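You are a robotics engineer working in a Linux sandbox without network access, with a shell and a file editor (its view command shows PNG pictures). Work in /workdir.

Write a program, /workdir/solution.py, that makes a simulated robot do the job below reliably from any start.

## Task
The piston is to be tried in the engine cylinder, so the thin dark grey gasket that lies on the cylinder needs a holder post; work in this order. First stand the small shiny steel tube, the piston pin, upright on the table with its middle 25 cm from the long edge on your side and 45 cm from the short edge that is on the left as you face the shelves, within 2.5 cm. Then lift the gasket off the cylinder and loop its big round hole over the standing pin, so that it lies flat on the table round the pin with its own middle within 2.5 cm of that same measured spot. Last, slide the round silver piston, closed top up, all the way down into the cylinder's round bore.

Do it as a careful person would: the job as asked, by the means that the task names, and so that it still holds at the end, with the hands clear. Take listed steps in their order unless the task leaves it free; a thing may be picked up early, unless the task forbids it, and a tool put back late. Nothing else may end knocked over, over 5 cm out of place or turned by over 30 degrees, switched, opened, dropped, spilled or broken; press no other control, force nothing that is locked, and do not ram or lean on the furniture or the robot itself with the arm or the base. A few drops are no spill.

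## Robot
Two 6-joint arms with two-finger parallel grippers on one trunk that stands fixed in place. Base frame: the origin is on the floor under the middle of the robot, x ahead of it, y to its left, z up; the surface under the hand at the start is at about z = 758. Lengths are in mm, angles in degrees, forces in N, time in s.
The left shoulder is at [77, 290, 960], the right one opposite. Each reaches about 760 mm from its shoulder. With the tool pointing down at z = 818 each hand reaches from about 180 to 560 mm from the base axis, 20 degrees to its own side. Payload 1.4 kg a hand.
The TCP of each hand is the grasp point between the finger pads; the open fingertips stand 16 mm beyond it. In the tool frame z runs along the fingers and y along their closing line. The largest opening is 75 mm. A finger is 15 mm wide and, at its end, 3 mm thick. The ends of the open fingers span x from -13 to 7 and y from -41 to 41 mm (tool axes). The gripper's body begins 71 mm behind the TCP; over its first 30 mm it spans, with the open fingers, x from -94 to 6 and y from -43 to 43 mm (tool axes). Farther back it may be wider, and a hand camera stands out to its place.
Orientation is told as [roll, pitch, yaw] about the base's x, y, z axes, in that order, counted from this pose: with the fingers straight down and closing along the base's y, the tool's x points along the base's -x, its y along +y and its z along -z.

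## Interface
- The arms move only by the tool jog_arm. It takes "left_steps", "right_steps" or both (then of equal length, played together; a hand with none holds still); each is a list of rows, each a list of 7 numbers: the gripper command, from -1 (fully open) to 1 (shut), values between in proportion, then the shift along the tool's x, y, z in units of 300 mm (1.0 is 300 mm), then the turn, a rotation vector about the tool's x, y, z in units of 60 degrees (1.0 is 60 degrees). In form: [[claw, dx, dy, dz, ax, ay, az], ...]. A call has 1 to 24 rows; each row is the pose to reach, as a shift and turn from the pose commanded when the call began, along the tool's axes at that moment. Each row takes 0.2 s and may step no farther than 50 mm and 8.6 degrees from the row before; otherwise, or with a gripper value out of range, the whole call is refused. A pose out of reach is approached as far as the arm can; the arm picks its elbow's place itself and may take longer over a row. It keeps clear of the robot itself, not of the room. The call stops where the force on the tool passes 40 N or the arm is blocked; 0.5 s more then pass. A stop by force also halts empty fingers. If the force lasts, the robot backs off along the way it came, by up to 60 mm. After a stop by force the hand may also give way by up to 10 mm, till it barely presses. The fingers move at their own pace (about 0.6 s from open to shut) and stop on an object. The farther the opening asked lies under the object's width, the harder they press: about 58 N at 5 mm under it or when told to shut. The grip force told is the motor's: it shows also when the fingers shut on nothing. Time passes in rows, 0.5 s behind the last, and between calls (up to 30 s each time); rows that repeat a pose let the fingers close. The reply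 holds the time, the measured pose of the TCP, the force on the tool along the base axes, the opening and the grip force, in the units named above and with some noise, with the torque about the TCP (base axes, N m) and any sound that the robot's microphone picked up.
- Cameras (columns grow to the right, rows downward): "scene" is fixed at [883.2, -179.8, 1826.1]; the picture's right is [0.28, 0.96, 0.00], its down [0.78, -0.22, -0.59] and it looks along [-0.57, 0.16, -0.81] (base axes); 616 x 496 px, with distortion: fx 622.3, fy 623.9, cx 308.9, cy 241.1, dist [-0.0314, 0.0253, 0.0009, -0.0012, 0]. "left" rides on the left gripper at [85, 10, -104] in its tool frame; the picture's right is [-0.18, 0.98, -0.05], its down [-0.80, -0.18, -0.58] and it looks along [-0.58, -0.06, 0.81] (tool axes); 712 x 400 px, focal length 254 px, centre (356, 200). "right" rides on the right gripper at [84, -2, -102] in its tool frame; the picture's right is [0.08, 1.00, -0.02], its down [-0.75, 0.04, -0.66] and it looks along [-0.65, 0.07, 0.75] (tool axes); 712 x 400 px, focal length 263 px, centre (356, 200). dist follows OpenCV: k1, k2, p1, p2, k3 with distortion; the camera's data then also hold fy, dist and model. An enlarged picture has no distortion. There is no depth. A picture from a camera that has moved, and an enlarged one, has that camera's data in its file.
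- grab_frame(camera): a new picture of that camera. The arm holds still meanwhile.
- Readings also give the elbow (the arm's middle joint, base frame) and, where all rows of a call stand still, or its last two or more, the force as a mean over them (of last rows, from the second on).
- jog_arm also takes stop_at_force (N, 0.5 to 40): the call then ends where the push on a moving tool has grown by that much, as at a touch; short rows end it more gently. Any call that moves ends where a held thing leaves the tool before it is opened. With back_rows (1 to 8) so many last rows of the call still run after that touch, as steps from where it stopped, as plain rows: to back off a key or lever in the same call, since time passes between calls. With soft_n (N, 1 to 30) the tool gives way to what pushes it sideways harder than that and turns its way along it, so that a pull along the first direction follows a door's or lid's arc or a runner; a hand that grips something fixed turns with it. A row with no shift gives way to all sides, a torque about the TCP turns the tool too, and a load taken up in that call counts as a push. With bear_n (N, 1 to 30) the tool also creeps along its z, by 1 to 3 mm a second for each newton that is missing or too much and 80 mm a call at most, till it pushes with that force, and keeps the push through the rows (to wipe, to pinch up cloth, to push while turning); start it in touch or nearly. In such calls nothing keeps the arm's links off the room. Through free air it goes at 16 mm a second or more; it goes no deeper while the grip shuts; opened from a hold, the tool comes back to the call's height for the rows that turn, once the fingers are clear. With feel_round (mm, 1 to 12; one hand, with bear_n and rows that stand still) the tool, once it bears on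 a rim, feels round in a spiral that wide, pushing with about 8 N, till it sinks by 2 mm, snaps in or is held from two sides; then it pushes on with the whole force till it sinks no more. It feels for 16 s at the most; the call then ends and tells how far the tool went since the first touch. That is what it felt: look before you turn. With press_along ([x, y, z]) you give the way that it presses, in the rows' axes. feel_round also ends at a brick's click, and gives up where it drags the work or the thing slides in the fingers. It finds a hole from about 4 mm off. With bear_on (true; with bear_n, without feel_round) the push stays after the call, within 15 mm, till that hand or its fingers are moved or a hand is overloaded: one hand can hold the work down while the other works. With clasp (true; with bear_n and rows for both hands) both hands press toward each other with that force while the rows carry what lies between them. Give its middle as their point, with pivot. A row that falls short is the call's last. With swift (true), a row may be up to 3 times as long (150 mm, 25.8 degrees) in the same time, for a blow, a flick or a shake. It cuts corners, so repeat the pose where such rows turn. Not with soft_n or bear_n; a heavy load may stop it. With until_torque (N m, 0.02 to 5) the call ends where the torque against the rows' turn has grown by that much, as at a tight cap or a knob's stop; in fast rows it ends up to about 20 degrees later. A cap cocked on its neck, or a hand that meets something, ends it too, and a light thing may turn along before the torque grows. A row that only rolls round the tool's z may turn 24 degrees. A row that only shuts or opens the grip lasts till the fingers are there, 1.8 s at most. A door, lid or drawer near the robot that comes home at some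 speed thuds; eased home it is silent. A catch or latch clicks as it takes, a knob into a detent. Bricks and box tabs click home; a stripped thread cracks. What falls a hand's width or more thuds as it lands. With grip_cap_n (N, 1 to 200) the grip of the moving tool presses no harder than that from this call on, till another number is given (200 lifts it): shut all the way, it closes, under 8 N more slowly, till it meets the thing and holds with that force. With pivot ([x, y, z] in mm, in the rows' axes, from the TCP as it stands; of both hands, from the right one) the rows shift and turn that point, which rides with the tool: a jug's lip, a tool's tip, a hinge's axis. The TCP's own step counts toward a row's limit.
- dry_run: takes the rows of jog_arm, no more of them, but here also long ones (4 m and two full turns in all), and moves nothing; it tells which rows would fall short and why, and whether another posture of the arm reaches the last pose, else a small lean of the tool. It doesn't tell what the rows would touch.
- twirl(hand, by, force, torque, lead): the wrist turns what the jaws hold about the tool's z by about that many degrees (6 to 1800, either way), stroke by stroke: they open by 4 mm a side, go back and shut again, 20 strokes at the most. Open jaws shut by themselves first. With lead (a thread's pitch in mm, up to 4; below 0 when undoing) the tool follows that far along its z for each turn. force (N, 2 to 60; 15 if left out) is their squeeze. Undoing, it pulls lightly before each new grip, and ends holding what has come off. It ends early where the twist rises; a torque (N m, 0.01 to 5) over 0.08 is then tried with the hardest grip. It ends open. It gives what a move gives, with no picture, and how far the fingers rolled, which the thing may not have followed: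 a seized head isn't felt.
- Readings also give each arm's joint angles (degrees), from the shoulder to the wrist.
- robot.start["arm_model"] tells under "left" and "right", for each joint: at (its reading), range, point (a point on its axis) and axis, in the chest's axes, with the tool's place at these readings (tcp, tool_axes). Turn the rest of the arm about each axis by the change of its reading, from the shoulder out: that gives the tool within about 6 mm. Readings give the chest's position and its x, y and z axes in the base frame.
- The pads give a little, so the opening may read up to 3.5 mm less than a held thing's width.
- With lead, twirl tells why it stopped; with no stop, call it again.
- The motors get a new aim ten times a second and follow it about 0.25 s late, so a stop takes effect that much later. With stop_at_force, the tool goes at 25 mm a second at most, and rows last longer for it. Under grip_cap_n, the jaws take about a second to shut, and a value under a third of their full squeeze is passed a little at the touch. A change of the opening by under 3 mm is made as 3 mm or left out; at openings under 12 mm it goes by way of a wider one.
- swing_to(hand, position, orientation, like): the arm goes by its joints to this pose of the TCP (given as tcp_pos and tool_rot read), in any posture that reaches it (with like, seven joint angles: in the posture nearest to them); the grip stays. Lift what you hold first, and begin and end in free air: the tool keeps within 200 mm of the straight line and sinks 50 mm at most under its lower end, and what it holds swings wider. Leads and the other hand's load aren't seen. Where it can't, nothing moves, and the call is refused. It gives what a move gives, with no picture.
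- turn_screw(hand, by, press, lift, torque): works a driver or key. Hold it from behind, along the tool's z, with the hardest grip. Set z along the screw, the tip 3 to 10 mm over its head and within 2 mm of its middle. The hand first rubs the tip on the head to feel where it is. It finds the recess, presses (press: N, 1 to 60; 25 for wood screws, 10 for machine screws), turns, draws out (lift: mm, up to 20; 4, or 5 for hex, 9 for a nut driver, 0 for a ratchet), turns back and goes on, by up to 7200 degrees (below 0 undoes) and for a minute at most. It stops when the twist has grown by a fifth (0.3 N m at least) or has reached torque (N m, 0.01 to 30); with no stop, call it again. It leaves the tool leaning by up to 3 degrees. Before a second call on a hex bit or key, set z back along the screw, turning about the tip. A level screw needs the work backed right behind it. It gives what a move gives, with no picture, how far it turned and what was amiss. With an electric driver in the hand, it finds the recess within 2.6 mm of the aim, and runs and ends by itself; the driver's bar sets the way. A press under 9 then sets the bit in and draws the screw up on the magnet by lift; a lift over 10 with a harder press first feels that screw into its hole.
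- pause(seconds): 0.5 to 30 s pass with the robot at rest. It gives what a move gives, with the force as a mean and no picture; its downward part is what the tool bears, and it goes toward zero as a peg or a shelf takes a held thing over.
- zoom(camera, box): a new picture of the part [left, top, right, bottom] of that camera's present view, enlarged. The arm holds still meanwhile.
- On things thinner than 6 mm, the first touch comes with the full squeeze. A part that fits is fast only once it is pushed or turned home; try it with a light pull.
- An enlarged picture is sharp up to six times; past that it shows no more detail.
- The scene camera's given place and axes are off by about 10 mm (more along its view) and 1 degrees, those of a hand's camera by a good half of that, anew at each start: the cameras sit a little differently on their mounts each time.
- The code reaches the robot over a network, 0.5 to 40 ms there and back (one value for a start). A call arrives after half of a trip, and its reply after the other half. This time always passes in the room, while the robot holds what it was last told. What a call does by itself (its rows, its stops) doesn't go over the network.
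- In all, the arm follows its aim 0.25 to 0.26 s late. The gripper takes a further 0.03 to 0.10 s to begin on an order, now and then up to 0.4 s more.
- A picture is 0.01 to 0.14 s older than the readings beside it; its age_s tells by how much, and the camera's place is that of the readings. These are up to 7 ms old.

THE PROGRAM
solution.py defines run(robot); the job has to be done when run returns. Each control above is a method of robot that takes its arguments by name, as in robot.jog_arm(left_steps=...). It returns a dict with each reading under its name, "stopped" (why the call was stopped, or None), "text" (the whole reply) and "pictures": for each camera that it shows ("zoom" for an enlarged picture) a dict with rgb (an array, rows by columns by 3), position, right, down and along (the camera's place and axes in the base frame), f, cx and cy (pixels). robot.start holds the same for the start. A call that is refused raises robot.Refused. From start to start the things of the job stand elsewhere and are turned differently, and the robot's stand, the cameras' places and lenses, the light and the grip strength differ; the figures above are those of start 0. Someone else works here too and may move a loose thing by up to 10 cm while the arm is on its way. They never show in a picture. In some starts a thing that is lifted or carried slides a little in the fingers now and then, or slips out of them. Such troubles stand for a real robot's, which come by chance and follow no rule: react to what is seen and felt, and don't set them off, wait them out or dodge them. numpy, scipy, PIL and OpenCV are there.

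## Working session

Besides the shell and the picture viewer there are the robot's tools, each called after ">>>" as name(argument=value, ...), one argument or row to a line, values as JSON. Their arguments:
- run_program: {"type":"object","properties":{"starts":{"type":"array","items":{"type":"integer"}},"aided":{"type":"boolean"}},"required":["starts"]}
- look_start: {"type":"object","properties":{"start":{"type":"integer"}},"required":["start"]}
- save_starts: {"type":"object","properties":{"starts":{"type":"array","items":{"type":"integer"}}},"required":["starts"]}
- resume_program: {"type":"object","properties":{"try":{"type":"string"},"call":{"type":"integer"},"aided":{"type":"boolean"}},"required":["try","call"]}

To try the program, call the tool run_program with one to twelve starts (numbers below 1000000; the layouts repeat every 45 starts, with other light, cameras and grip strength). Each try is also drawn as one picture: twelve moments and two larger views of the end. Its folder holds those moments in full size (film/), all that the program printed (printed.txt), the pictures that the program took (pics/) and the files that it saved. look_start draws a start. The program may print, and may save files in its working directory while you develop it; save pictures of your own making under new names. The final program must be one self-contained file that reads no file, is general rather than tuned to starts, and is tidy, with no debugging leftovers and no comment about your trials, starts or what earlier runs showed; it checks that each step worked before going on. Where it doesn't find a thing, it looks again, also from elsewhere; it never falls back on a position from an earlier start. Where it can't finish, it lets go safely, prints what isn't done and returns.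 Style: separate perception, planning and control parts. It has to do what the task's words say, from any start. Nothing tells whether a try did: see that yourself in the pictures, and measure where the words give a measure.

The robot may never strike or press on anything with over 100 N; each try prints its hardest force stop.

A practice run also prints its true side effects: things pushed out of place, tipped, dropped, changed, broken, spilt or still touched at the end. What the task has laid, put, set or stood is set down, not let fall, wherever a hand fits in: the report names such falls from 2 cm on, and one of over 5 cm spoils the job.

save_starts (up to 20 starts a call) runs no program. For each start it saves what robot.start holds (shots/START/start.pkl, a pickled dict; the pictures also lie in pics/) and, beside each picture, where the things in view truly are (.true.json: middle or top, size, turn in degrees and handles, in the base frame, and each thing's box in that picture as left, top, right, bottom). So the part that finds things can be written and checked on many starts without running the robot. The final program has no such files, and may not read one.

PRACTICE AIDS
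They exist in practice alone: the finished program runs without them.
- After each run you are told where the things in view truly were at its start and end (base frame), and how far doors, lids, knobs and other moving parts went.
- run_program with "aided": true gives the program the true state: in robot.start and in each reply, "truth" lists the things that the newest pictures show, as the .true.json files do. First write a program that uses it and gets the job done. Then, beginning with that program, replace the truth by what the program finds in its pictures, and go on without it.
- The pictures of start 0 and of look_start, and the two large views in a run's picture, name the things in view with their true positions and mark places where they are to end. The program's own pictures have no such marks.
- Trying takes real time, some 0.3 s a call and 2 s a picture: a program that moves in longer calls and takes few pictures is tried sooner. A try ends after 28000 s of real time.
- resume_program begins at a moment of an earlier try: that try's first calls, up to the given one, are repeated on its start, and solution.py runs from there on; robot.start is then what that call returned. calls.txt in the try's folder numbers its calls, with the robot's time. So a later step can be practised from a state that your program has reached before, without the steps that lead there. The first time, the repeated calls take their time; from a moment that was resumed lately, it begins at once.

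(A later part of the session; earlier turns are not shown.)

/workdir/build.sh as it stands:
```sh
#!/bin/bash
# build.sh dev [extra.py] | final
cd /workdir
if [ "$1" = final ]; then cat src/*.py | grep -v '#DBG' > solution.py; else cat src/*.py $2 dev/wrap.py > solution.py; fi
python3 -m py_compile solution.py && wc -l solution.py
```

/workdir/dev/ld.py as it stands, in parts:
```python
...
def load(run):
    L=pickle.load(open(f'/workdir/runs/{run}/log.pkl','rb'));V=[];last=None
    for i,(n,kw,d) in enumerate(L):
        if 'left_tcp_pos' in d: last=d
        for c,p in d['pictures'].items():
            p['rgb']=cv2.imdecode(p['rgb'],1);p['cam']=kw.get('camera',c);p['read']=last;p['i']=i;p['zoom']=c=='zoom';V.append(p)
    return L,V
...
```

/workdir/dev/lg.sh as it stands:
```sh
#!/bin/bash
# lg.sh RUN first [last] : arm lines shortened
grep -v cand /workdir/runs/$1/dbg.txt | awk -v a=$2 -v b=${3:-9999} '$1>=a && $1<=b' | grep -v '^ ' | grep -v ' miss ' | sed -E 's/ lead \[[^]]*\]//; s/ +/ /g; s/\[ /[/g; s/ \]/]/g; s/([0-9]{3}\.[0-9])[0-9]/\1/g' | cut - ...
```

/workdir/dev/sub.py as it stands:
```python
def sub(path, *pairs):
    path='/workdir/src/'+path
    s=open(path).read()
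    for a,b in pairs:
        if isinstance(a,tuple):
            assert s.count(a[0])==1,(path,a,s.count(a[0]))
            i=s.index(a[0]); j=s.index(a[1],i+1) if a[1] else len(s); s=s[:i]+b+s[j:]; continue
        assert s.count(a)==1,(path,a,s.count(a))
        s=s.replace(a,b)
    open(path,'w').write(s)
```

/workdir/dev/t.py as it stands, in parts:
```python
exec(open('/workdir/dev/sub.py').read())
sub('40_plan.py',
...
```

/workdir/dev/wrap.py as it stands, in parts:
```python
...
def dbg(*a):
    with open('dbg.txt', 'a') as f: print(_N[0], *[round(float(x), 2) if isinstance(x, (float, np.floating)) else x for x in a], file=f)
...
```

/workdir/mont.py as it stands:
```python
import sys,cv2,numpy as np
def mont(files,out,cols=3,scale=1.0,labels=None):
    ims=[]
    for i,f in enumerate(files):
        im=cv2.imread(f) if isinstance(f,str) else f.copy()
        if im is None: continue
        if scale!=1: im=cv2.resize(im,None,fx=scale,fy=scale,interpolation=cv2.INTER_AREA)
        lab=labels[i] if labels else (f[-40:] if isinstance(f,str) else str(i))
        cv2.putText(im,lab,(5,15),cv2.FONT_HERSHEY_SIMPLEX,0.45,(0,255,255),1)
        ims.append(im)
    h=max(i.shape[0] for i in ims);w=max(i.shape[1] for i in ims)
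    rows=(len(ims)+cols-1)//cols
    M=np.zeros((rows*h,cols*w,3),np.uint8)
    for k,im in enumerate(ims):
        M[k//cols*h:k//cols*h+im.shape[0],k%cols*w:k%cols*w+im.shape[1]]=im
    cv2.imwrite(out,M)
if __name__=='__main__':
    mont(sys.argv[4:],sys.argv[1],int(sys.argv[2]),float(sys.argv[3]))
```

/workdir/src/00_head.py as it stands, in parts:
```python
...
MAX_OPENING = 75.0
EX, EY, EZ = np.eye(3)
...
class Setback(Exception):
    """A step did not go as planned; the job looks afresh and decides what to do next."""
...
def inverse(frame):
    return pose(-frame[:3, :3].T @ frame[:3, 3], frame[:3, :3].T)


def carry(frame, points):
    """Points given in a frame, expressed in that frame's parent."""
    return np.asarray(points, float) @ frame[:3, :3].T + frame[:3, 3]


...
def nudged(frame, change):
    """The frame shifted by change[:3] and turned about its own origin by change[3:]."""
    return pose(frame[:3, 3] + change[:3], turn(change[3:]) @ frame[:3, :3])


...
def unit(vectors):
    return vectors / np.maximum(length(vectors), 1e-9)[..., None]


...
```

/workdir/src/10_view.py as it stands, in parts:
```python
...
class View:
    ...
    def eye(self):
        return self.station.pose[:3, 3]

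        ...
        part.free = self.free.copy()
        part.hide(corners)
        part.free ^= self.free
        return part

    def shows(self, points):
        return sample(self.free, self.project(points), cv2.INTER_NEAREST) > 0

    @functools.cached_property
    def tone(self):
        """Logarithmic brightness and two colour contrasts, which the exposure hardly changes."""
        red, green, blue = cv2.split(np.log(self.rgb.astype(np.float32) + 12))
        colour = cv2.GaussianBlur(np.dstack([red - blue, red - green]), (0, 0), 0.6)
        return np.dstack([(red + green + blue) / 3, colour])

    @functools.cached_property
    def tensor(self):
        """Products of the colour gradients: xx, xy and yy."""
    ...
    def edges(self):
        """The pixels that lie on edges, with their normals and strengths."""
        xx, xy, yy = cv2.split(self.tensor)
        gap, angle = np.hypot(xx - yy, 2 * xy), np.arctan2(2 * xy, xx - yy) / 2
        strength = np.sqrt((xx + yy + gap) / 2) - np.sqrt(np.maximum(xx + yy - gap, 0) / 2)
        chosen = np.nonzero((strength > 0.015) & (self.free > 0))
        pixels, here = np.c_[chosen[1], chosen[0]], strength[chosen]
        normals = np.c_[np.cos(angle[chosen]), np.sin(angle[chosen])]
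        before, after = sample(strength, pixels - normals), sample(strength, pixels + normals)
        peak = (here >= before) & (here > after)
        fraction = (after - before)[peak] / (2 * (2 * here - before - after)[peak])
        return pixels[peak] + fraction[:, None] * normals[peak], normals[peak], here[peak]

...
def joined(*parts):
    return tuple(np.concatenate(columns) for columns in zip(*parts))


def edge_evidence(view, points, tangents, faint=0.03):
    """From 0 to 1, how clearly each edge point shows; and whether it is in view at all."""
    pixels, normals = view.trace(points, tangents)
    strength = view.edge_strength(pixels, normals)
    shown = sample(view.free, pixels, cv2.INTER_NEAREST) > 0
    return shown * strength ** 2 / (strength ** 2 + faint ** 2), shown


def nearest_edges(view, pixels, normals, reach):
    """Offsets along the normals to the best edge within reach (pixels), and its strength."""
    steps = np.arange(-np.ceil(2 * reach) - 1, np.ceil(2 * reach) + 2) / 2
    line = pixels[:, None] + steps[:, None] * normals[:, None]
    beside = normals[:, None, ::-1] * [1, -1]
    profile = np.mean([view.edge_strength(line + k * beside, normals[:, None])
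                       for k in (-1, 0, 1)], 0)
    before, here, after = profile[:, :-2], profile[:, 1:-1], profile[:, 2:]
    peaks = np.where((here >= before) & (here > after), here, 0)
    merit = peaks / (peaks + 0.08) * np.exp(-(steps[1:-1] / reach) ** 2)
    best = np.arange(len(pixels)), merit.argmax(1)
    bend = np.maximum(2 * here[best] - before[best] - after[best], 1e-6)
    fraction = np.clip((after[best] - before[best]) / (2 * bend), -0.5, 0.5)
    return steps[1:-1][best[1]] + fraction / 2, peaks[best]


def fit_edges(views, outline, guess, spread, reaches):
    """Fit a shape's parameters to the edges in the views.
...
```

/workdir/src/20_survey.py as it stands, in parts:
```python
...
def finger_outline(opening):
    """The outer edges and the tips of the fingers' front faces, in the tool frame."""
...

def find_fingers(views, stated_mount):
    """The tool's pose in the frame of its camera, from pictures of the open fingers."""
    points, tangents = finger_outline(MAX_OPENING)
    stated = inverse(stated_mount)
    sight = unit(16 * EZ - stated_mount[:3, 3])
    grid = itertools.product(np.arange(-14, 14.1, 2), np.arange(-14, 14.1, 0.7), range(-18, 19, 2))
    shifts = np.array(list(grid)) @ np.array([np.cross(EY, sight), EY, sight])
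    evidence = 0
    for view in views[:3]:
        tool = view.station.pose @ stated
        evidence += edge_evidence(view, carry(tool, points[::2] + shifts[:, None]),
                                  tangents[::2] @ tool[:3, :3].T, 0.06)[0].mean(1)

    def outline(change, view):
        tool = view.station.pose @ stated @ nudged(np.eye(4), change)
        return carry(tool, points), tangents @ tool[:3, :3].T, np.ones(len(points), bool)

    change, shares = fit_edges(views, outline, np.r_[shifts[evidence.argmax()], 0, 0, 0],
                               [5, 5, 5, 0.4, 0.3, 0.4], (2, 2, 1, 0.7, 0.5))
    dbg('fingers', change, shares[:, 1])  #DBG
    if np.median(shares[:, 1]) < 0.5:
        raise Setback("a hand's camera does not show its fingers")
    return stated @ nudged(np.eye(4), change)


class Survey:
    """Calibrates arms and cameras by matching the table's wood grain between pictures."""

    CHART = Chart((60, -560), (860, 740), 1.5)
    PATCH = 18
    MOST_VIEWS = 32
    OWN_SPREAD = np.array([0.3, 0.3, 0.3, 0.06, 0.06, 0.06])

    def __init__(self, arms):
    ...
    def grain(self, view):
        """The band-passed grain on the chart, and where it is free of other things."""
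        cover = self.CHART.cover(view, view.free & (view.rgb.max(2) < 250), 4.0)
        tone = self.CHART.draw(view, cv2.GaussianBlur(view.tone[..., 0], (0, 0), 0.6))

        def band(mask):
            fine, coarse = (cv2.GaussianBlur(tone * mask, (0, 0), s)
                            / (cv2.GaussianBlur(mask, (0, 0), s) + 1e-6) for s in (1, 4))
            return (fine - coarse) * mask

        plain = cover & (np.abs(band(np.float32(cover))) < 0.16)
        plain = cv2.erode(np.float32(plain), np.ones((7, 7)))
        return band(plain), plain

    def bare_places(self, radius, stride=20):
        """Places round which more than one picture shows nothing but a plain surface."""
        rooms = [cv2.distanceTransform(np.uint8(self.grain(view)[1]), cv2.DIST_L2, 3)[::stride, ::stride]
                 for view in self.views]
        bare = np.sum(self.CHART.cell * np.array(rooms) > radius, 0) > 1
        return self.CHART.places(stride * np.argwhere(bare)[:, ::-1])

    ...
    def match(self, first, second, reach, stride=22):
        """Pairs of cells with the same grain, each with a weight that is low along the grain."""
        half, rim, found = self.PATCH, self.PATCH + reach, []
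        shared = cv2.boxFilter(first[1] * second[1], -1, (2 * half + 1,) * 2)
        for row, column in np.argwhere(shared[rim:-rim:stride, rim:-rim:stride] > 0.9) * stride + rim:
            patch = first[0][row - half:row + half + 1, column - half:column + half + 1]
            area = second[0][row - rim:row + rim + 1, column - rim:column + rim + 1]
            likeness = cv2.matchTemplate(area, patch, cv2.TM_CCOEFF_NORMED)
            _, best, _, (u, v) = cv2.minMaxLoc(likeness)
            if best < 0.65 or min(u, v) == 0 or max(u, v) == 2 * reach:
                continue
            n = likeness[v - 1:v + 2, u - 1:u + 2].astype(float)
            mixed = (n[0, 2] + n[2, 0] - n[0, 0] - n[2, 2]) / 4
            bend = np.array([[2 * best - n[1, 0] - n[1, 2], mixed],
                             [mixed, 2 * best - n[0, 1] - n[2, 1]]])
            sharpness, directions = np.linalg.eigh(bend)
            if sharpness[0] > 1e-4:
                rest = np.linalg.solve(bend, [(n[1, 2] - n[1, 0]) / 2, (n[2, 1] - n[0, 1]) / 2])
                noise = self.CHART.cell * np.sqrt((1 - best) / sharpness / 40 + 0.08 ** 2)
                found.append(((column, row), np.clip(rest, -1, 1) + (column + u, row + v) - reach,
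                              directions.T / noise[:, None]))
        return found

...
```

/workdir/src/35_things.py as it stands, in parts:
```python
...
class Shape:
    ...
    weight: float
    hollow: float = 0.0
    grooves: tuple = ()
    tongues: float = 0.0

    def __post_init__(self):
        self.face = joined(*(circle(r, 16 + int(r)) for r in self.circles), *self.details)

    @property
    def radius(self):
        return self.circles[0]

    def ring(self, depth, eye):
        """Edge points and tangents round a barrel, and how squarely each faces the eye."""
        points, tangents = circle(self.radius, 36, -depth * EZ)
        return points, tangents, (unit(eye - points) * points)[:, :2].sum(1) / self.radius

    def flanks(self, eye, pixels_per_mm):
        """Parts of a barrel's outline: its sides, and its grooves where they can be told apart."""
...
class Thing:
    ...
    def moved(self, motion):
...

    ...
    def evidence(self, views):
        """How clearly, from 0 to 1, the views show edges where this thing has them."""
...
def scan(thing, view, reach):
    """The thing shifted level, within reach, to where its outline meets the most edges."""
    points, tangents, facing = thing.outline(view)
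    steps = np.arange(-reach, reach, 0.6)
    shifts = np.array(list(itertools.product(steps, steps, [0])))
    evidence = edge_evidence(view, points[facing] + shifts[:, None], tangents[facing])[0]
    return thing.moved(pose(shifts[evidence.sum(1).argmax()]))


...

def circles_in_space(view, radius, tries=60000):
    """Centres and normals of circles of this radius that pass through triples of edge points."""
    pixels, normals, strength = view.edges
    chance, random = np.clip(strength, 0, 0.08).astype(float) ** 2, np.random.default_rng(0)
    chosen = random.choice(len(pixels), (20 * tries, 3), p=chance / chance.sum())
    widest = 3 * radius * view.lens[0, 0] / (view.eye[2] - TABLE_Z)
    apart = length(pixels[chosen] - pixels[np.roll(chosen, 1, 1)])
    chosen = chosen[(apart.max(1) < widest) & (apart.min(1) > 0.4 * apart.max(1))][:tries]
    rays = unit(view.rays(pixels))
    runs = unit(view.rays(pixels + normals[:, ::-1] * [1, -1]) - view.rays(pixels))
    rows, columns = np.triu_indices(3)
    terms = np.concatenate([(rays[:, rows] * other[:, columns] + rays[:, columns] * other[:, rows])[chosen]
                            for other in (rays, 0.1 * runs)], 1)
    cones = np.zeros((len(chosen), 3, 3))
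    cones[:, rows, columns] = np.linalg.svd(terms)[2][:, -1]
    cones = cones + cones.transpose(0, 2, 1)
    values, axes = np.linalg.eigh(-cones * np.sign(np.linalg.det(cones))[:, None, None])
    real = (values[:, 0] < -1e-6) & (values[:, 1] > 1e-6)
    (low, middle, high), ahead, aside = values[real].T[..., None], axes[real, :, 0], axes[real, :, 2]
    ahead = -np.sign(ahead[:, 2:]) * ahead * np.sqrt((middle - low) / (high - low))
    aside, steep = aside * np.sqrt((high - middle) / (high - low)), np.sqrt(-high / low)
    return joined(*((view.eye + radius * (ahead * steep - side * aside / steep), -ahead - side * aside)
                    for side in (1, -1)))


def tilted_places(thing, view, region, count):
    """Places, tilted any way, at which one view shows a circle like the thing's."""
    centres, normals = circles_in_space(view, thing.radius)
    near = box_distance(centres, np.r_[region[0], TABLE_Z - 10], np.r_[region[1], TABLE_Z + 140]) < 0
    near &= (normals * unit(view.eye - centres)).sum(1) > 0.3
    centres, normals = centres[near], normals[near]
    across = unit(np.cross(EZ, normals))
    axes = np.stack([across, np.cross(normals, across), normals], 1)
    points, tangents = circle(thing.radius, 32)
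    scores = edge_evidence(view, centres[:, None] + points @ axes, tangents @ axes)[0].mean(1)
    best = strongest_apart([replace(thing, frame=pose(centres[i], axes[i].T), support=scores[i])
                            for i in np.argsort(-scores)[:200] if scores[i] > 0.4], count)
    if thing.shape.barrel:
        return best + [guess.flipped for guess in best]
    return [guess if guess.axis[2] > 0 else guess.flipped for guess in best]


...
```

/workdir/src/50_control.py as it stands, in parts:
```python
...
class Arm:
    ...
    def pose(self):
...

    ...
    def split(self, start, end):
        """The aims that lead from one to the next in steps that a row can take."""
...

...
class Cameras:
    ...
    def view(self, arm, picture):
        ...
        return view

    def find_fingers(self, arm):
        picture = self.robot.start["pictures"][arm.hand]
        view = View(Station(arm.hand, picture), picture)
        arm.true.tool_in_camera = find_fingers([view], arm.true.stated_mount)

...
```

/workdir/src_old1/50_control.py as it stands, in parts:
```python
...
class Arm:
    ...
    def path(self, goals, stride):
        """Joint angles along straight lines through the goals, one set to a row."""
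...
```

```bash
cd /workdir && ls runs/036_start4/pics | tail -6; cat dev/rp.py; cat dev/resume.py; dmesg 2>/dev/null | tail -5; cat /sys/fs/cgroup/memory.events /sys/fs/cgroup/memory.peak /sys/fs/cgroup/memory.max 2>/dev/null; ps aux | head -20
```

```text
177_zoom.json
177_zoom.png
183_zoom.json
183_zoom.png
184_zoom.json
184_zoom.png
import sys,pickle,glob,os,time,json
sys.path.insert(0,'/workdir'); os.chdir('/workdir')
from mont import mont
for f in sorted(glob.glob('/workdir/src/*.py')): exec(compile(open(f).read(),f,'exec'))
QUIET=[True]
def dbg(*a):
    if not QUIET[0]: print(*[round(float(x), 2) if isinstance(x, (float, np.floating)) else x for x in a])
np.set_printoptions(precision=2,suppress=True,linewidth=200)
def loadlog(run):
    L=pickle.load(open(f'runs/{run}/log.pkl','rb'))
    files=sorted(glob.glob(f'runs/{run}/pics/*.png'),key=lambda f:int(os.path.basename(f).split('_')[0])); rest=iter([f for f in files if '/000_' not in f])
    for i,(n,kw,d) in enumerate(L):
        for c,p in d['pictures'].items(): p['file']=f'runs/{run}/pics/000_{c}.png' if i==0 else next(rest)
    return L
def withrgb(d):
    for p in d['pictures'].values(): p['rgb']=cv2.imread(p['file'])[...,::-1].copy()
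    return d
class Replay:
    class Refused(Exception): pass
    def __init__(s,run): s.L=loadlog(run); s.i=0; s.start=withrgb(s.L[0][2])
    def __getattr__(s,name):
        def f(**kw):
            s.i+=1; n,k,d=s.L[s.i]; assert n==name,(s.i,n,name); return withrgb(d)
        return f
def rect(view,O,U,W,u0,u1,w0,w1,res,grid=10,gamma=.7):
    a,b=np.meshgrid(np.arange(u0,u1,res),np.arange(w0,w1,res))
    u=view.project(np.array(O)+a[...,None]*U+b[...,None]*W).astype(np.float32)
    im=cv2.remap(view.rgb,u[...,0],u[...,1],cv2.INTER_CUBIC)[...,::-1].copy()
    im=(255*(im/255.)**gamma).astype(np.uint8)
    if grid:
        o=im.copy()
        for g in range(int(np.ceil(u0/grid))*grid,int(u1),grid): x=int(round((g-u0)/res));cv2.line(o,(x,0),(x,9999),(0,255,0));cv2.putText(im,str(g),(x+1,im.shape[0]-4),0,.35,(0,255,255))
        for g in range(int(np.ceil(w0/grid))*grid,int(w1),grid): x=int(round((g-w0)/res));cv2.line(o,(0,x),(9999,x),(0,255,0));cv2.putText(im,str(g),(1,x-1),0,.35,(0,255,255))
        im=cv2.addWeighted(im,.8,o,.2,0)
    return im
def overlay(view,*sets,gamma=.8):
    im=(255*(view.rgb[...,::-1]/255.)**gamma).astype(np.uint8); im[view.free==0]//=2
    for pts,col in zip(sets,[(0,255,0),(0,0,255),(255,255,0),(255,0,255),(0,255,255)]*5):
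        for u in view.project(np.array(pts).reshape(-1,3)):
            if abs(u).max()<3000: cv2.circle(im,tuple(int(x) for x in (u*16).round()),16,col,-1,cv2.LINE_AA,4)
    return im
def loadviews(run):
    out=[]; L=loadlog(run)
    for d in pickle.load(open(f'runs/{run}/views.pkl','rb')):
        pics=withrgb(L[d['call']][2])['pictures']; p=pics.get('zoom') or pics[d['camera']]
        st=Station(d['camera'],p,Posture(*d['posture']) if d['posture'] else None); st.pose=d['pose']; v=View(st,p); del p['rgb']
        v.free=cv2.imdecode(d['free'],0); v.call=d['call']; v.zoom='zoom' in pics; v.file=p['file']; v.tool=d['tool']; v.truth={t['name']:t for t in L[d['call']][2].get('truth',[])}; out.append(v)
    return out
def runs(n): return [os.path.basename(r) for r in sorted(glob.glob(f'runs/{n:03d}_*'),key=lambda r:int(r.split('start')[1]))]
un = lambda t: t and Thing(dict(pin=PIN, piston=PISTON, gasket=GASKET, cylinder=CYLINDER)[t[0]], *t[1:])
def state(run,call):
    S=pickle.load(open(f'runs/{run}/states.pkl','rb')); s=pickle.loads(S[min(call,max(S))]); s['T']={t[0]:un(t) for t in s['things']}; return s
def bench_at(run,call):
    r=Replay(run); b=Bench(r); S=state(run,call); b.corner=S['corner']; b.things={t.shape:t for t in S['T'].values()}
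    SH=dict(pin=PIN, piston=PISTON, gasket=GASKET, cylinder=CYLINDER)
    if 'sizes' in S: b.handled={SH[k] for k in S['handled']}; b.measured={SH[k] for k in S['sizes']}
    for a,d in zip(b.arms,S['arms']):
        a.true.errors, a.true.tool_in_camera, a.load = d['errors'], d['tic'], un(d['load']); a.__dict__.update(d['d'])
    return b
"""resume.py RUN CALL 'code using job, bench, arm' : builds a solution.py that goes on from there."""
import sys,pickle,base64,os,zlib
run,call,code=sys.argv[1],int(sys.argv[2]),sys.argv[3]
first=sys.argv[4] if len(sys.argv)>4 else run
st=pickle.load(open(f'/workdir/runs/{first}/log.pkl','rb'))[0][2]; st.pop('truth',None)
S=pickle.loads(pickle.load(open(f'/workdir/runs/{run}/states.pkl','rb'))[call])
blob=base64.b64encode(zlib.compress(pickle.dumps((st,S))))
open('/workdir/dev/_res.py','w').write(f'''

def run(robot):
    import pickle, base64, zlib
    global find_fingers
    st, S = pickle.loads(zlib.decompress(base64.b64decode({blob!r})))
    for p in st['pictures'].values(): p['rgb'] = np.zeros((400, 712, 3), np.uint8)
    robot.start = st; find_fingers = lambda *a: None
    job = Job(robot); bench = job.bench; bench.corner = S.get('corner'); SH = dict(pin=PIN, piston=PISTON, gasket=GASKET, cylinder=CYLINDER)
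    bench.handled = {{SH[k] for k in S['handled']}}; bench.measured = {{SH[k] for k in S['sizes']}}; handler = job.handler
    un = lambda t: t and Thing(dict(pin=PIN, piston=PISTON, gasket=GASKET, cylinder=CYLINDER)[t[0]], *t[1:])
    bench.things = {{t.shape: t for t in map(un, S['things'])}}
    for a, d in zip(bench.arms, S['arms']):
        a.true.errors, a.true.tool_in_camera, a.load = d['errors'], d['tic'], un(d['load']); a.__dict__.update(d['d'])
    bench.cameras.survey.add = bench.cameras.survey.polish = lambda *a, **k: None
    arm = min(bench.arms, key=lambda a: a.position[2])
    {code}
''')
os.system('/workdir/build.sh dev dev/_res.py')
USER       PID %CPU %MEM    VSZ   RSS TTY      STAT START   TIME COMMAND
root         1  0.3  0.3  66332 14040 ?        S<Ll 10:48   1:15 /process_api --firecracker-init --addr 0.0.0.0:2024 --max-ws-buffer-size 32768 --block-local-connections --log-vsock-port 5002 --control-vsock-port 5001 --listen-vsock-port 2024 --tcp-readiness-only --auth-required
root         2  0.0  0.0      0     0 ?        S    10:48   0:00 [kthreadd]
root         3  0.0  0.0      0     0 ?        S    10:48   0:00 [pool_workqueue_release]
root         4  0.0  0.0      0     0 ?        I<   10:48   0:00 [kworker/R-rcu_gp]
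root         5  0.0  0.0      0     0 ?        I<   10:48   0:00 [kworker/R-sync_wq]
root         6  0.0  0.0      0     0 ?        I<   10:48   0:00 [kworker/R-kvfree_rcu_reclaim]
root         7  0.0  0.0      0     0 ?        I<   10:48   0:00 [kworker/R-slub_flushwq]
root         8  0.0  0.0      0     0 ?        I<   10:48   0:00 [kworker/R-netns]
root        10  0.0  0.0      0     0 ?        I<   10:48   0:00 [kworker/0:0H-kblockd]
root        13  0.0  0.0      0     0 ?        I<   10:48   0:00 [kworker/R-mm_percpu_wq]
root        14  0.0  0.0      0     0 ?        S    10:48   0:00 [ksoftirqd/0]
root        15  0.0  0.0      0     0 ?        I    10:48   0:01 [rcu_preempt]
root        16  0.0  0.0      0     0 ?        S    10:48   0:00 [rcu_exp_par_gp_kthread_worker/0]
root        17  0.0  0.0      0     0 ?        S    10:48   0:00 [rcu_exp_gp_kthread_worker]
root        18  0.0  0.0      0     0 ?        S    10:48   0:00 [migration/0]
root        19  0.0  0.0      0     0 ?        I<   10:48   0:00 [kworker/R-vmap_drain]
root        20  0.0  0.0      0     0 ?        I<   10:48   0:00 [kworker/R-vmap_drain_helpers]
root        21  0.0  0.0      0     0 ?        S    10:48   0:00 [cpuhp/0]
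root        22  0.0  0.0      0     0 ?        S    10:48   0:00 [cpuhp/1]
```

```bash
cd /workdir && cp -r src src_old6 && python3 - <<'E'
exec(open('dev/sub.py').read())
sub('10_view.py',
('''    @functools.cached_property
    def tone(self):''','''    @property
    @functools.lru_cache(maxsize=1)
    def tone(self):'''),
('''    @functools.cached_property
    def tensor(self):''','''    @property
    @functools.lru_cache(maxsize=10)
    def tensor(self):'''),
('''        return pixels[peak] + fraction[:, None] * normals[peak], normals[peak], here[peak]''',
'''        pixels = np.float32(pixels[peak] + fraction[:, None] * normals[peak])
        return pixels, normals[peak], here[peak]'''),
('''def nearest_edges(''','''def in_batches(function, items, size=200):
    """A function of a long array, worked out piece by piece to spare memory."""
    return np.concatenate([function(part) for part in np.array_split(items, len(items) // size + 1)])


def best_shift(view, points, tangents, shifts, faint=0.03):
    """Of the shifts, the one that brings the outline onto the most edges."""
    def merit(some):
        return edge_evidence(view, points + some[:, None], tangents, faint)[0].sum(1)

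    return shifts[in_batches(merit, shifts).argmax()]


def nearest_edges('''))
sub('20_survey.py',
(('def find_fingers(','class Survey'),'''def find_fingers(view, stated_mount):
    """The tool's pose in the frame of its camera, from a picture of the open fingers."""
    points, tangents = finger_outline(MAX_OPENING)
    stated = view.station.pose @ inverse(stated_mount)

    def outline(change, _=None):
        tool = stated @ nudged(np.eye(4), change)
        return carry(tool, points), tangents @ tool[:3, :3].T, np.ones(len(points), bool)

    sight, axes = unit(16 * EZ - stated_mount[:3, 3]), stated[:3, :3]
    grid = itertools.product(np.arange(-14, 14.1, 2), np.arange(-14, 14.1, 0.7), range(-18, 19, 2))
    shifts = np.array(list(grid)) @ np.array([np.cross(EY, sight), EY, sight]) @ axes.T
    shift = best_shift(view, carry(stated, points[::2]), tangents[::2] @ axes.T, shifts, 0.06)
    change, shares = fit_edges([view], outline, np.r_[shift @ axes, 0, 0, 0],
                               [5, 5, 5, 0.4, 0.3, 0.4], (2, 2, 1, 0.7, 0.5))
    dbg('fingers', change, shares[:, 1])  #DBG
    if shares[0, 1] < 0.5:
        raise Setback("a hand's camera does not show its fingers")
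    return inverse(stated_mount) @ nudged(np.eye(4), change)


'''),
('''        return band(plain), plain
''','''        return np.float16(band(plain)), np.uint8(plain)
'''),
('''cv2.distanceTransform(np.uint8(self.grain(view)[1]), cv2.DIST_L2, 3)''','''cv2.distanceTransform(self.grain(view)[1], cv2.DIST_L2, 3)'''),
('''        shared = cv2.boxFilter(first[1] * second[1], -1, (2 * half + 1,) * 2)''','''        shared = cv2.boxFilter(first[1] * second[1], cv2.CV_32F, (2 * half + 1,) * 2)'''),
('''cv2.matchTemplate(area, patch, cv2''','''cv2.matchTemplate(np.float32(area), np.float32(patch), cv2'''))
sub('50_control.py',('find_fingers([view], arm','find_fingers(view, arm'))
sub('35_things.py',
('''    evidence = edge_evidence(view, points[facing] + shifts[:, None], tangents[facing])[0]
    return thing.moved(pose(shifts[evidence.sum(1).argmax()]))''','''    return thing.moved(pose(best_shift(view, points[facing], tangents[facing], shifts)))'''),
('def circles_in_space(view, radius, tries=60000):','def circles_in_space(view, radius, seed, tries=3000):'),
('np.clip(strength, 0, 0.08).astype(float) ** 2, np.random.default_rng(0)','np.clip(strength, 0, 0.08).astype(float) ** 2, np.random.default_rng(seed)'),
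('    centres, normals = circles_in_space(view, thing.radius)\n','    centres, normals = joined(*(circles_in_space(view, thing.radius, seed) for seed in range(20)))\n'),
('''    scores = edge_evidence(view, centres[:, None] + points @ axes, tangents @ axes)[0].mean(1)
''','''    scores = in_batches(lambda i: edge_evidence(view, centres[i, None] + points @ axes[i],
                                                tangents @ axes[i])[0].mean(1), np.arange(len(axes)))
'''))
E
python3 dev/mem.py 036_start1; python3 -c "
import numpy,cv2,resource
print(resource.getrusage(0).ru_maxrss//1024)
from scipy.spatial.transform import Rotation
print(resource.getrusage(0).ru_maxrss//1024)"
```

```text
(89, 89)
0 jog_arm (118, 118)
7 jog_arm (122, 130)
13 jog_arm (139, 142)
34 jog_arm (191, 200)
104 jog_arm (210, 210)
138 zoom (223, 222)
The job is done.
185 (220, 224)
42
77
```

```bash
cd /workdir && for s in 0 16 19 1 11 12; do echo == $s; tail -3 runs/036_start$s/calls.txt; dev/lg.sh 036_start$s 150 | tail -6; done
```

```text
== 0
223 433.4 s grab_frame
224 434.0 s zoom
225 439.8 s jog_arm
222 r 433.2 [372.3 -155.5 932.9] F [2.5 1.3 0.5] w 74.8 0.1 
224 MEASURE cylinder [352.9 -153.0 825.2] [-3.68 1.3 -1.81] -92.64 1.0 0.86 0.78 tilted 0.33 0.85
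224 BORE [-0.08 -0.23 1.32] 0.04 0.99
224 UNDONE []
225 r 439.8 [231.6 -481.8 1004.0] F [-1.2 2.8 -2.1] w 74.8 0.0 
225 real 848.7 cpu 63.31
== 16
189 364.7 s grab_frame
190 365.3 s zoom
191 371.6 s jog_arm
188 r 364.6 [406.7 -84.17 945.4] F [-3.3 -0.9 -0.4] w 75.1 0.1 
190 MEASURE cylinder [401.7 -84.23 833.6] [-1.11 -0.26 -1.71] -85.52 1.13 0.89 0.91 tilted 0.2 0.88
190 BORE [-0.86 -0.77 1.36] 1.02 0.89
190 UNDONE []
191 r 371.6 [231.5 -480.8 1003.9] F [-1.8 2.6 -2.8] w 75.1 0.1 
191 real 721.3 cpu 54.79
== 19
190 367.3 s zoom
191 374.3 s jog_arm
192 376.3 s jog_arm
190 MEASURE cylinder [529.4 -26.73 825.8] [-6.05 6.72 -1.77] -91.37 1.01 0.91 0.66 tilted 0.73 0.87
190 BORE [0.7 -0.43 -1.01] 0.51 0.72
190 UNDONE []
191 r 374.3 [253.1 -444.7 997.9] F [-3.2 3.3 -2.4] w 0.0 46.0 
192 r 376.3 [231.3 -480.6 1003.4] F [-2.1 2. -2.5] w 0.0 45.6 
192 real 728.2 cpu 57.6
== 1
183 359.5 s grab_frame
184 360.2 s zoom
185 366.6 s jog_arm
182 r 359.3 [423.6 -93.65 940.8] F [0.7 0.6 1.5] w 74.9 0.1 
184 MEASURE cylinder [419.0 -94.07 830.0] [-2.94 -0.34 -2.12] -85.25 1.08 0.89 0.92 tilted 0.11 0.88
184 BORE [-0.44 -0.33 0.95] 0.61 0.92
184 UNDONE []
185 r 366.6 [230.9 -480.9 1002.9] F [-1.9 1.6 -2.9] w 74.9 0.0 
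185 real 683.0 cpu 50.8
== 11
209 380.7 s zoom
210 387.0 s jog_arm
211 388.5 s jog_arm
209 MEASURE cylinder [541.7 31.75 825.8] [-2.04 -0.48 -1.07] -89.02 1.0 0.91 0.88 tilted 0.47 0.83
209 BORE [-1.38 0.9 1.18] 2.07 0.82
209 UNDONE []
210 l 387.0 [244.5 462.6 1000.8] F [-2.1 -3.4 -2.5] w 74.9 0.0 
211 l 388.5 [231.8 481.2 1004.2] F [-1. -1.6 -2.2] w 74.9 0.1 
211 real 773.2 cpu 56.36
== 12
183 373.2 s grab_frame
184 373.9 s zoom
185 380.4 s jog_arm
182 r 373.1 [534.4 -195.0 945.4] F [-7.1 -3.3 -3.1] w 74.9 0.2 
184 MEASURE cylinder [543.4 -199.0 833.0] [-3.49 0.82 -1.96] -96.11 1.12 0.87 0.9 tilted 0.1 0.87
184 BORE [-0.87 -0.48 0.68] 1.24 0.82
184 UNDONE []
185 r 380.4 [230.9 -481.7 1001.7] F [-1.3 1.8 -1.4] w 74.9 0.0 
185 real 717.2 cpu 60.32
```

View /workdir/runs/036_start0/film.png

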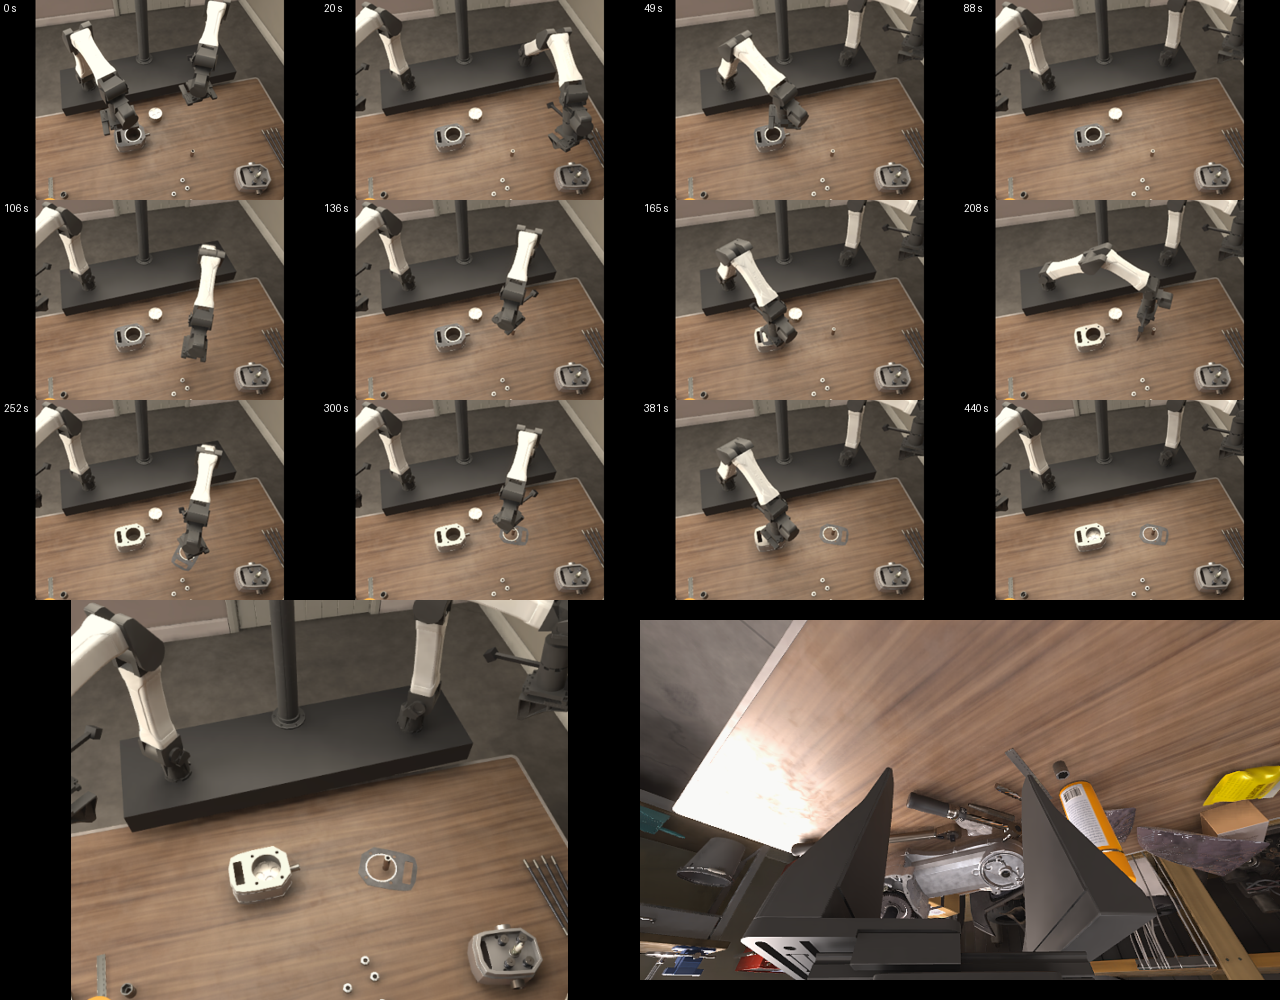

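```bash
cd /workdir && ./build.sh dev && cat > dev/res.py <<'E'
"""res.py RUNNO : outcome by the last truth of aided runs"""
import sys,pickle,glob,os,re,numpy as np
for r in sorted(glob.glob(f'/workdir/runs/{int(sys.argv[1]):03d}_*'),key=lambda r:int(r.split('start')[1])):
    if not os.path.exists(r+'/log.pkl'): print(r,'no log'); continue
    L=pickle.load(open(r+'/log.pkl','rb')); T={}; F={}
    for n,k,d in L:
        for t in d.get('truth',[]): T[t['name']]=t; F.setdefault(t['name'],t)
    t=T['folding table top']; a=np.radians(t['yaw']); R=np.array([[np.cos(a),-np.sin(a)],[np.sin(a),np.cos(a)]])
    c=np.array(t.get('centre') or t['top']); goal=c[:2]+R@[-455,-205]
    g=lambda n:np.array(T[n]['centre'])
    txt=open(r+'/dbg.txt').read()
    print(os.path.basename(r),len(L)-1,'pin',((g('wrist pin')[:2]-goal)@R).round(),T['wrist pin']['tilt'],'gasket',((g('steel head gasket')[:2]-goal)@R).round(),T['steel head gasket']['tilt'],
      'piston',(g('piston')-g('engine cylinder')).round(),'cyl',(g('engine cylinder')-F['engine cylinder']['centre'])[:2],T['engine cylinder']['yaw']-F['engine cylinder']['yaw'],'dips',txt.count('ENTRY dip'),'plans',''.join(m[2] if m!='gasket' else 'g' for m in re.findall(r'PLAN (\w+)',txt)),'setb',txt.count('SETBACK'))
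E
python3 dev/res.py 36
```

```text
2359 solution.py
036_start0 225 pin [-5.  1.] 0 gasket [-9.  5.] 180 piston [-97. 130. -15.] cyl [0. 0.] 0.0 dips 1 plans ngggs setb 0
036_start1 185 pin [-8. -2.] 0 gasket [-10.   0.] 0 piston [  0.   3. -15.] cyl [-2.  0.] 3.0 dips 1 plans nggs setb 0
/workdir/runs/036_start4 no log
036_start11 211 pin [-8. -2.] 0 gasket [-9.  1.] 0 piston [  0.   4. -14.] cyl [-2. -1.] -4.0 dips 1 plans nnggs setb 0
036_start12 185 pin [-3. -0.] 0 gasket [-1.  2.] 0 piston [  0.   4. -16.] cyl [-2.  0.] 2.0 dips 1 plans nggs setb 0
036_start13 232 pin [-2. -4.] 0 gasket [-4. -4.] 0 piston [  0.   3. -16.] cyl [0. 2.] 0.0 dips 1 plans nggss setb 1
036_start14 234 pin [-4.  1.] 0 gasket [1. 2.] 0 piston [ -1.   3. -15.] cyl [-3. -1.] 7.0 dips 1 plans nggss setb 1
036_start15 189 pin [-2. -6.] 0 gasket [-4.  1.] 0 piston [  0.   4. -15.] cyl [0. 1.] 4.0 dips 1 plans nggs setb 0
036_start16 191 pin [-4. -2.] 0 gasket [-1. -4.] 0 piston [  0.   4. -16.] cyl [-1. -1.] 1.0 dips 1 plans nggs setb 0
036_start18 189 pin [-10.  -0.] 0 gasket [-7. -0.] 0 piston [  0.   4. -15.] cyl [0. 0.] -1.0 dips 1 plans nggs setb 0
036_start19 192 pin [-6. -4.] 0 gasket [-2. -4.] 0 piston [  0.   3. -15.] cyl [-5.  6.] 1.0 dips 1 plans nggs setb 0
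036_start29 200 pin [ -2. -12.] 0 gasket [ 3. -8.] 0 piston [  0.   3. -15.] cyl [-3. -1.] 4.0 dips 1 plans nggs setb 0
```

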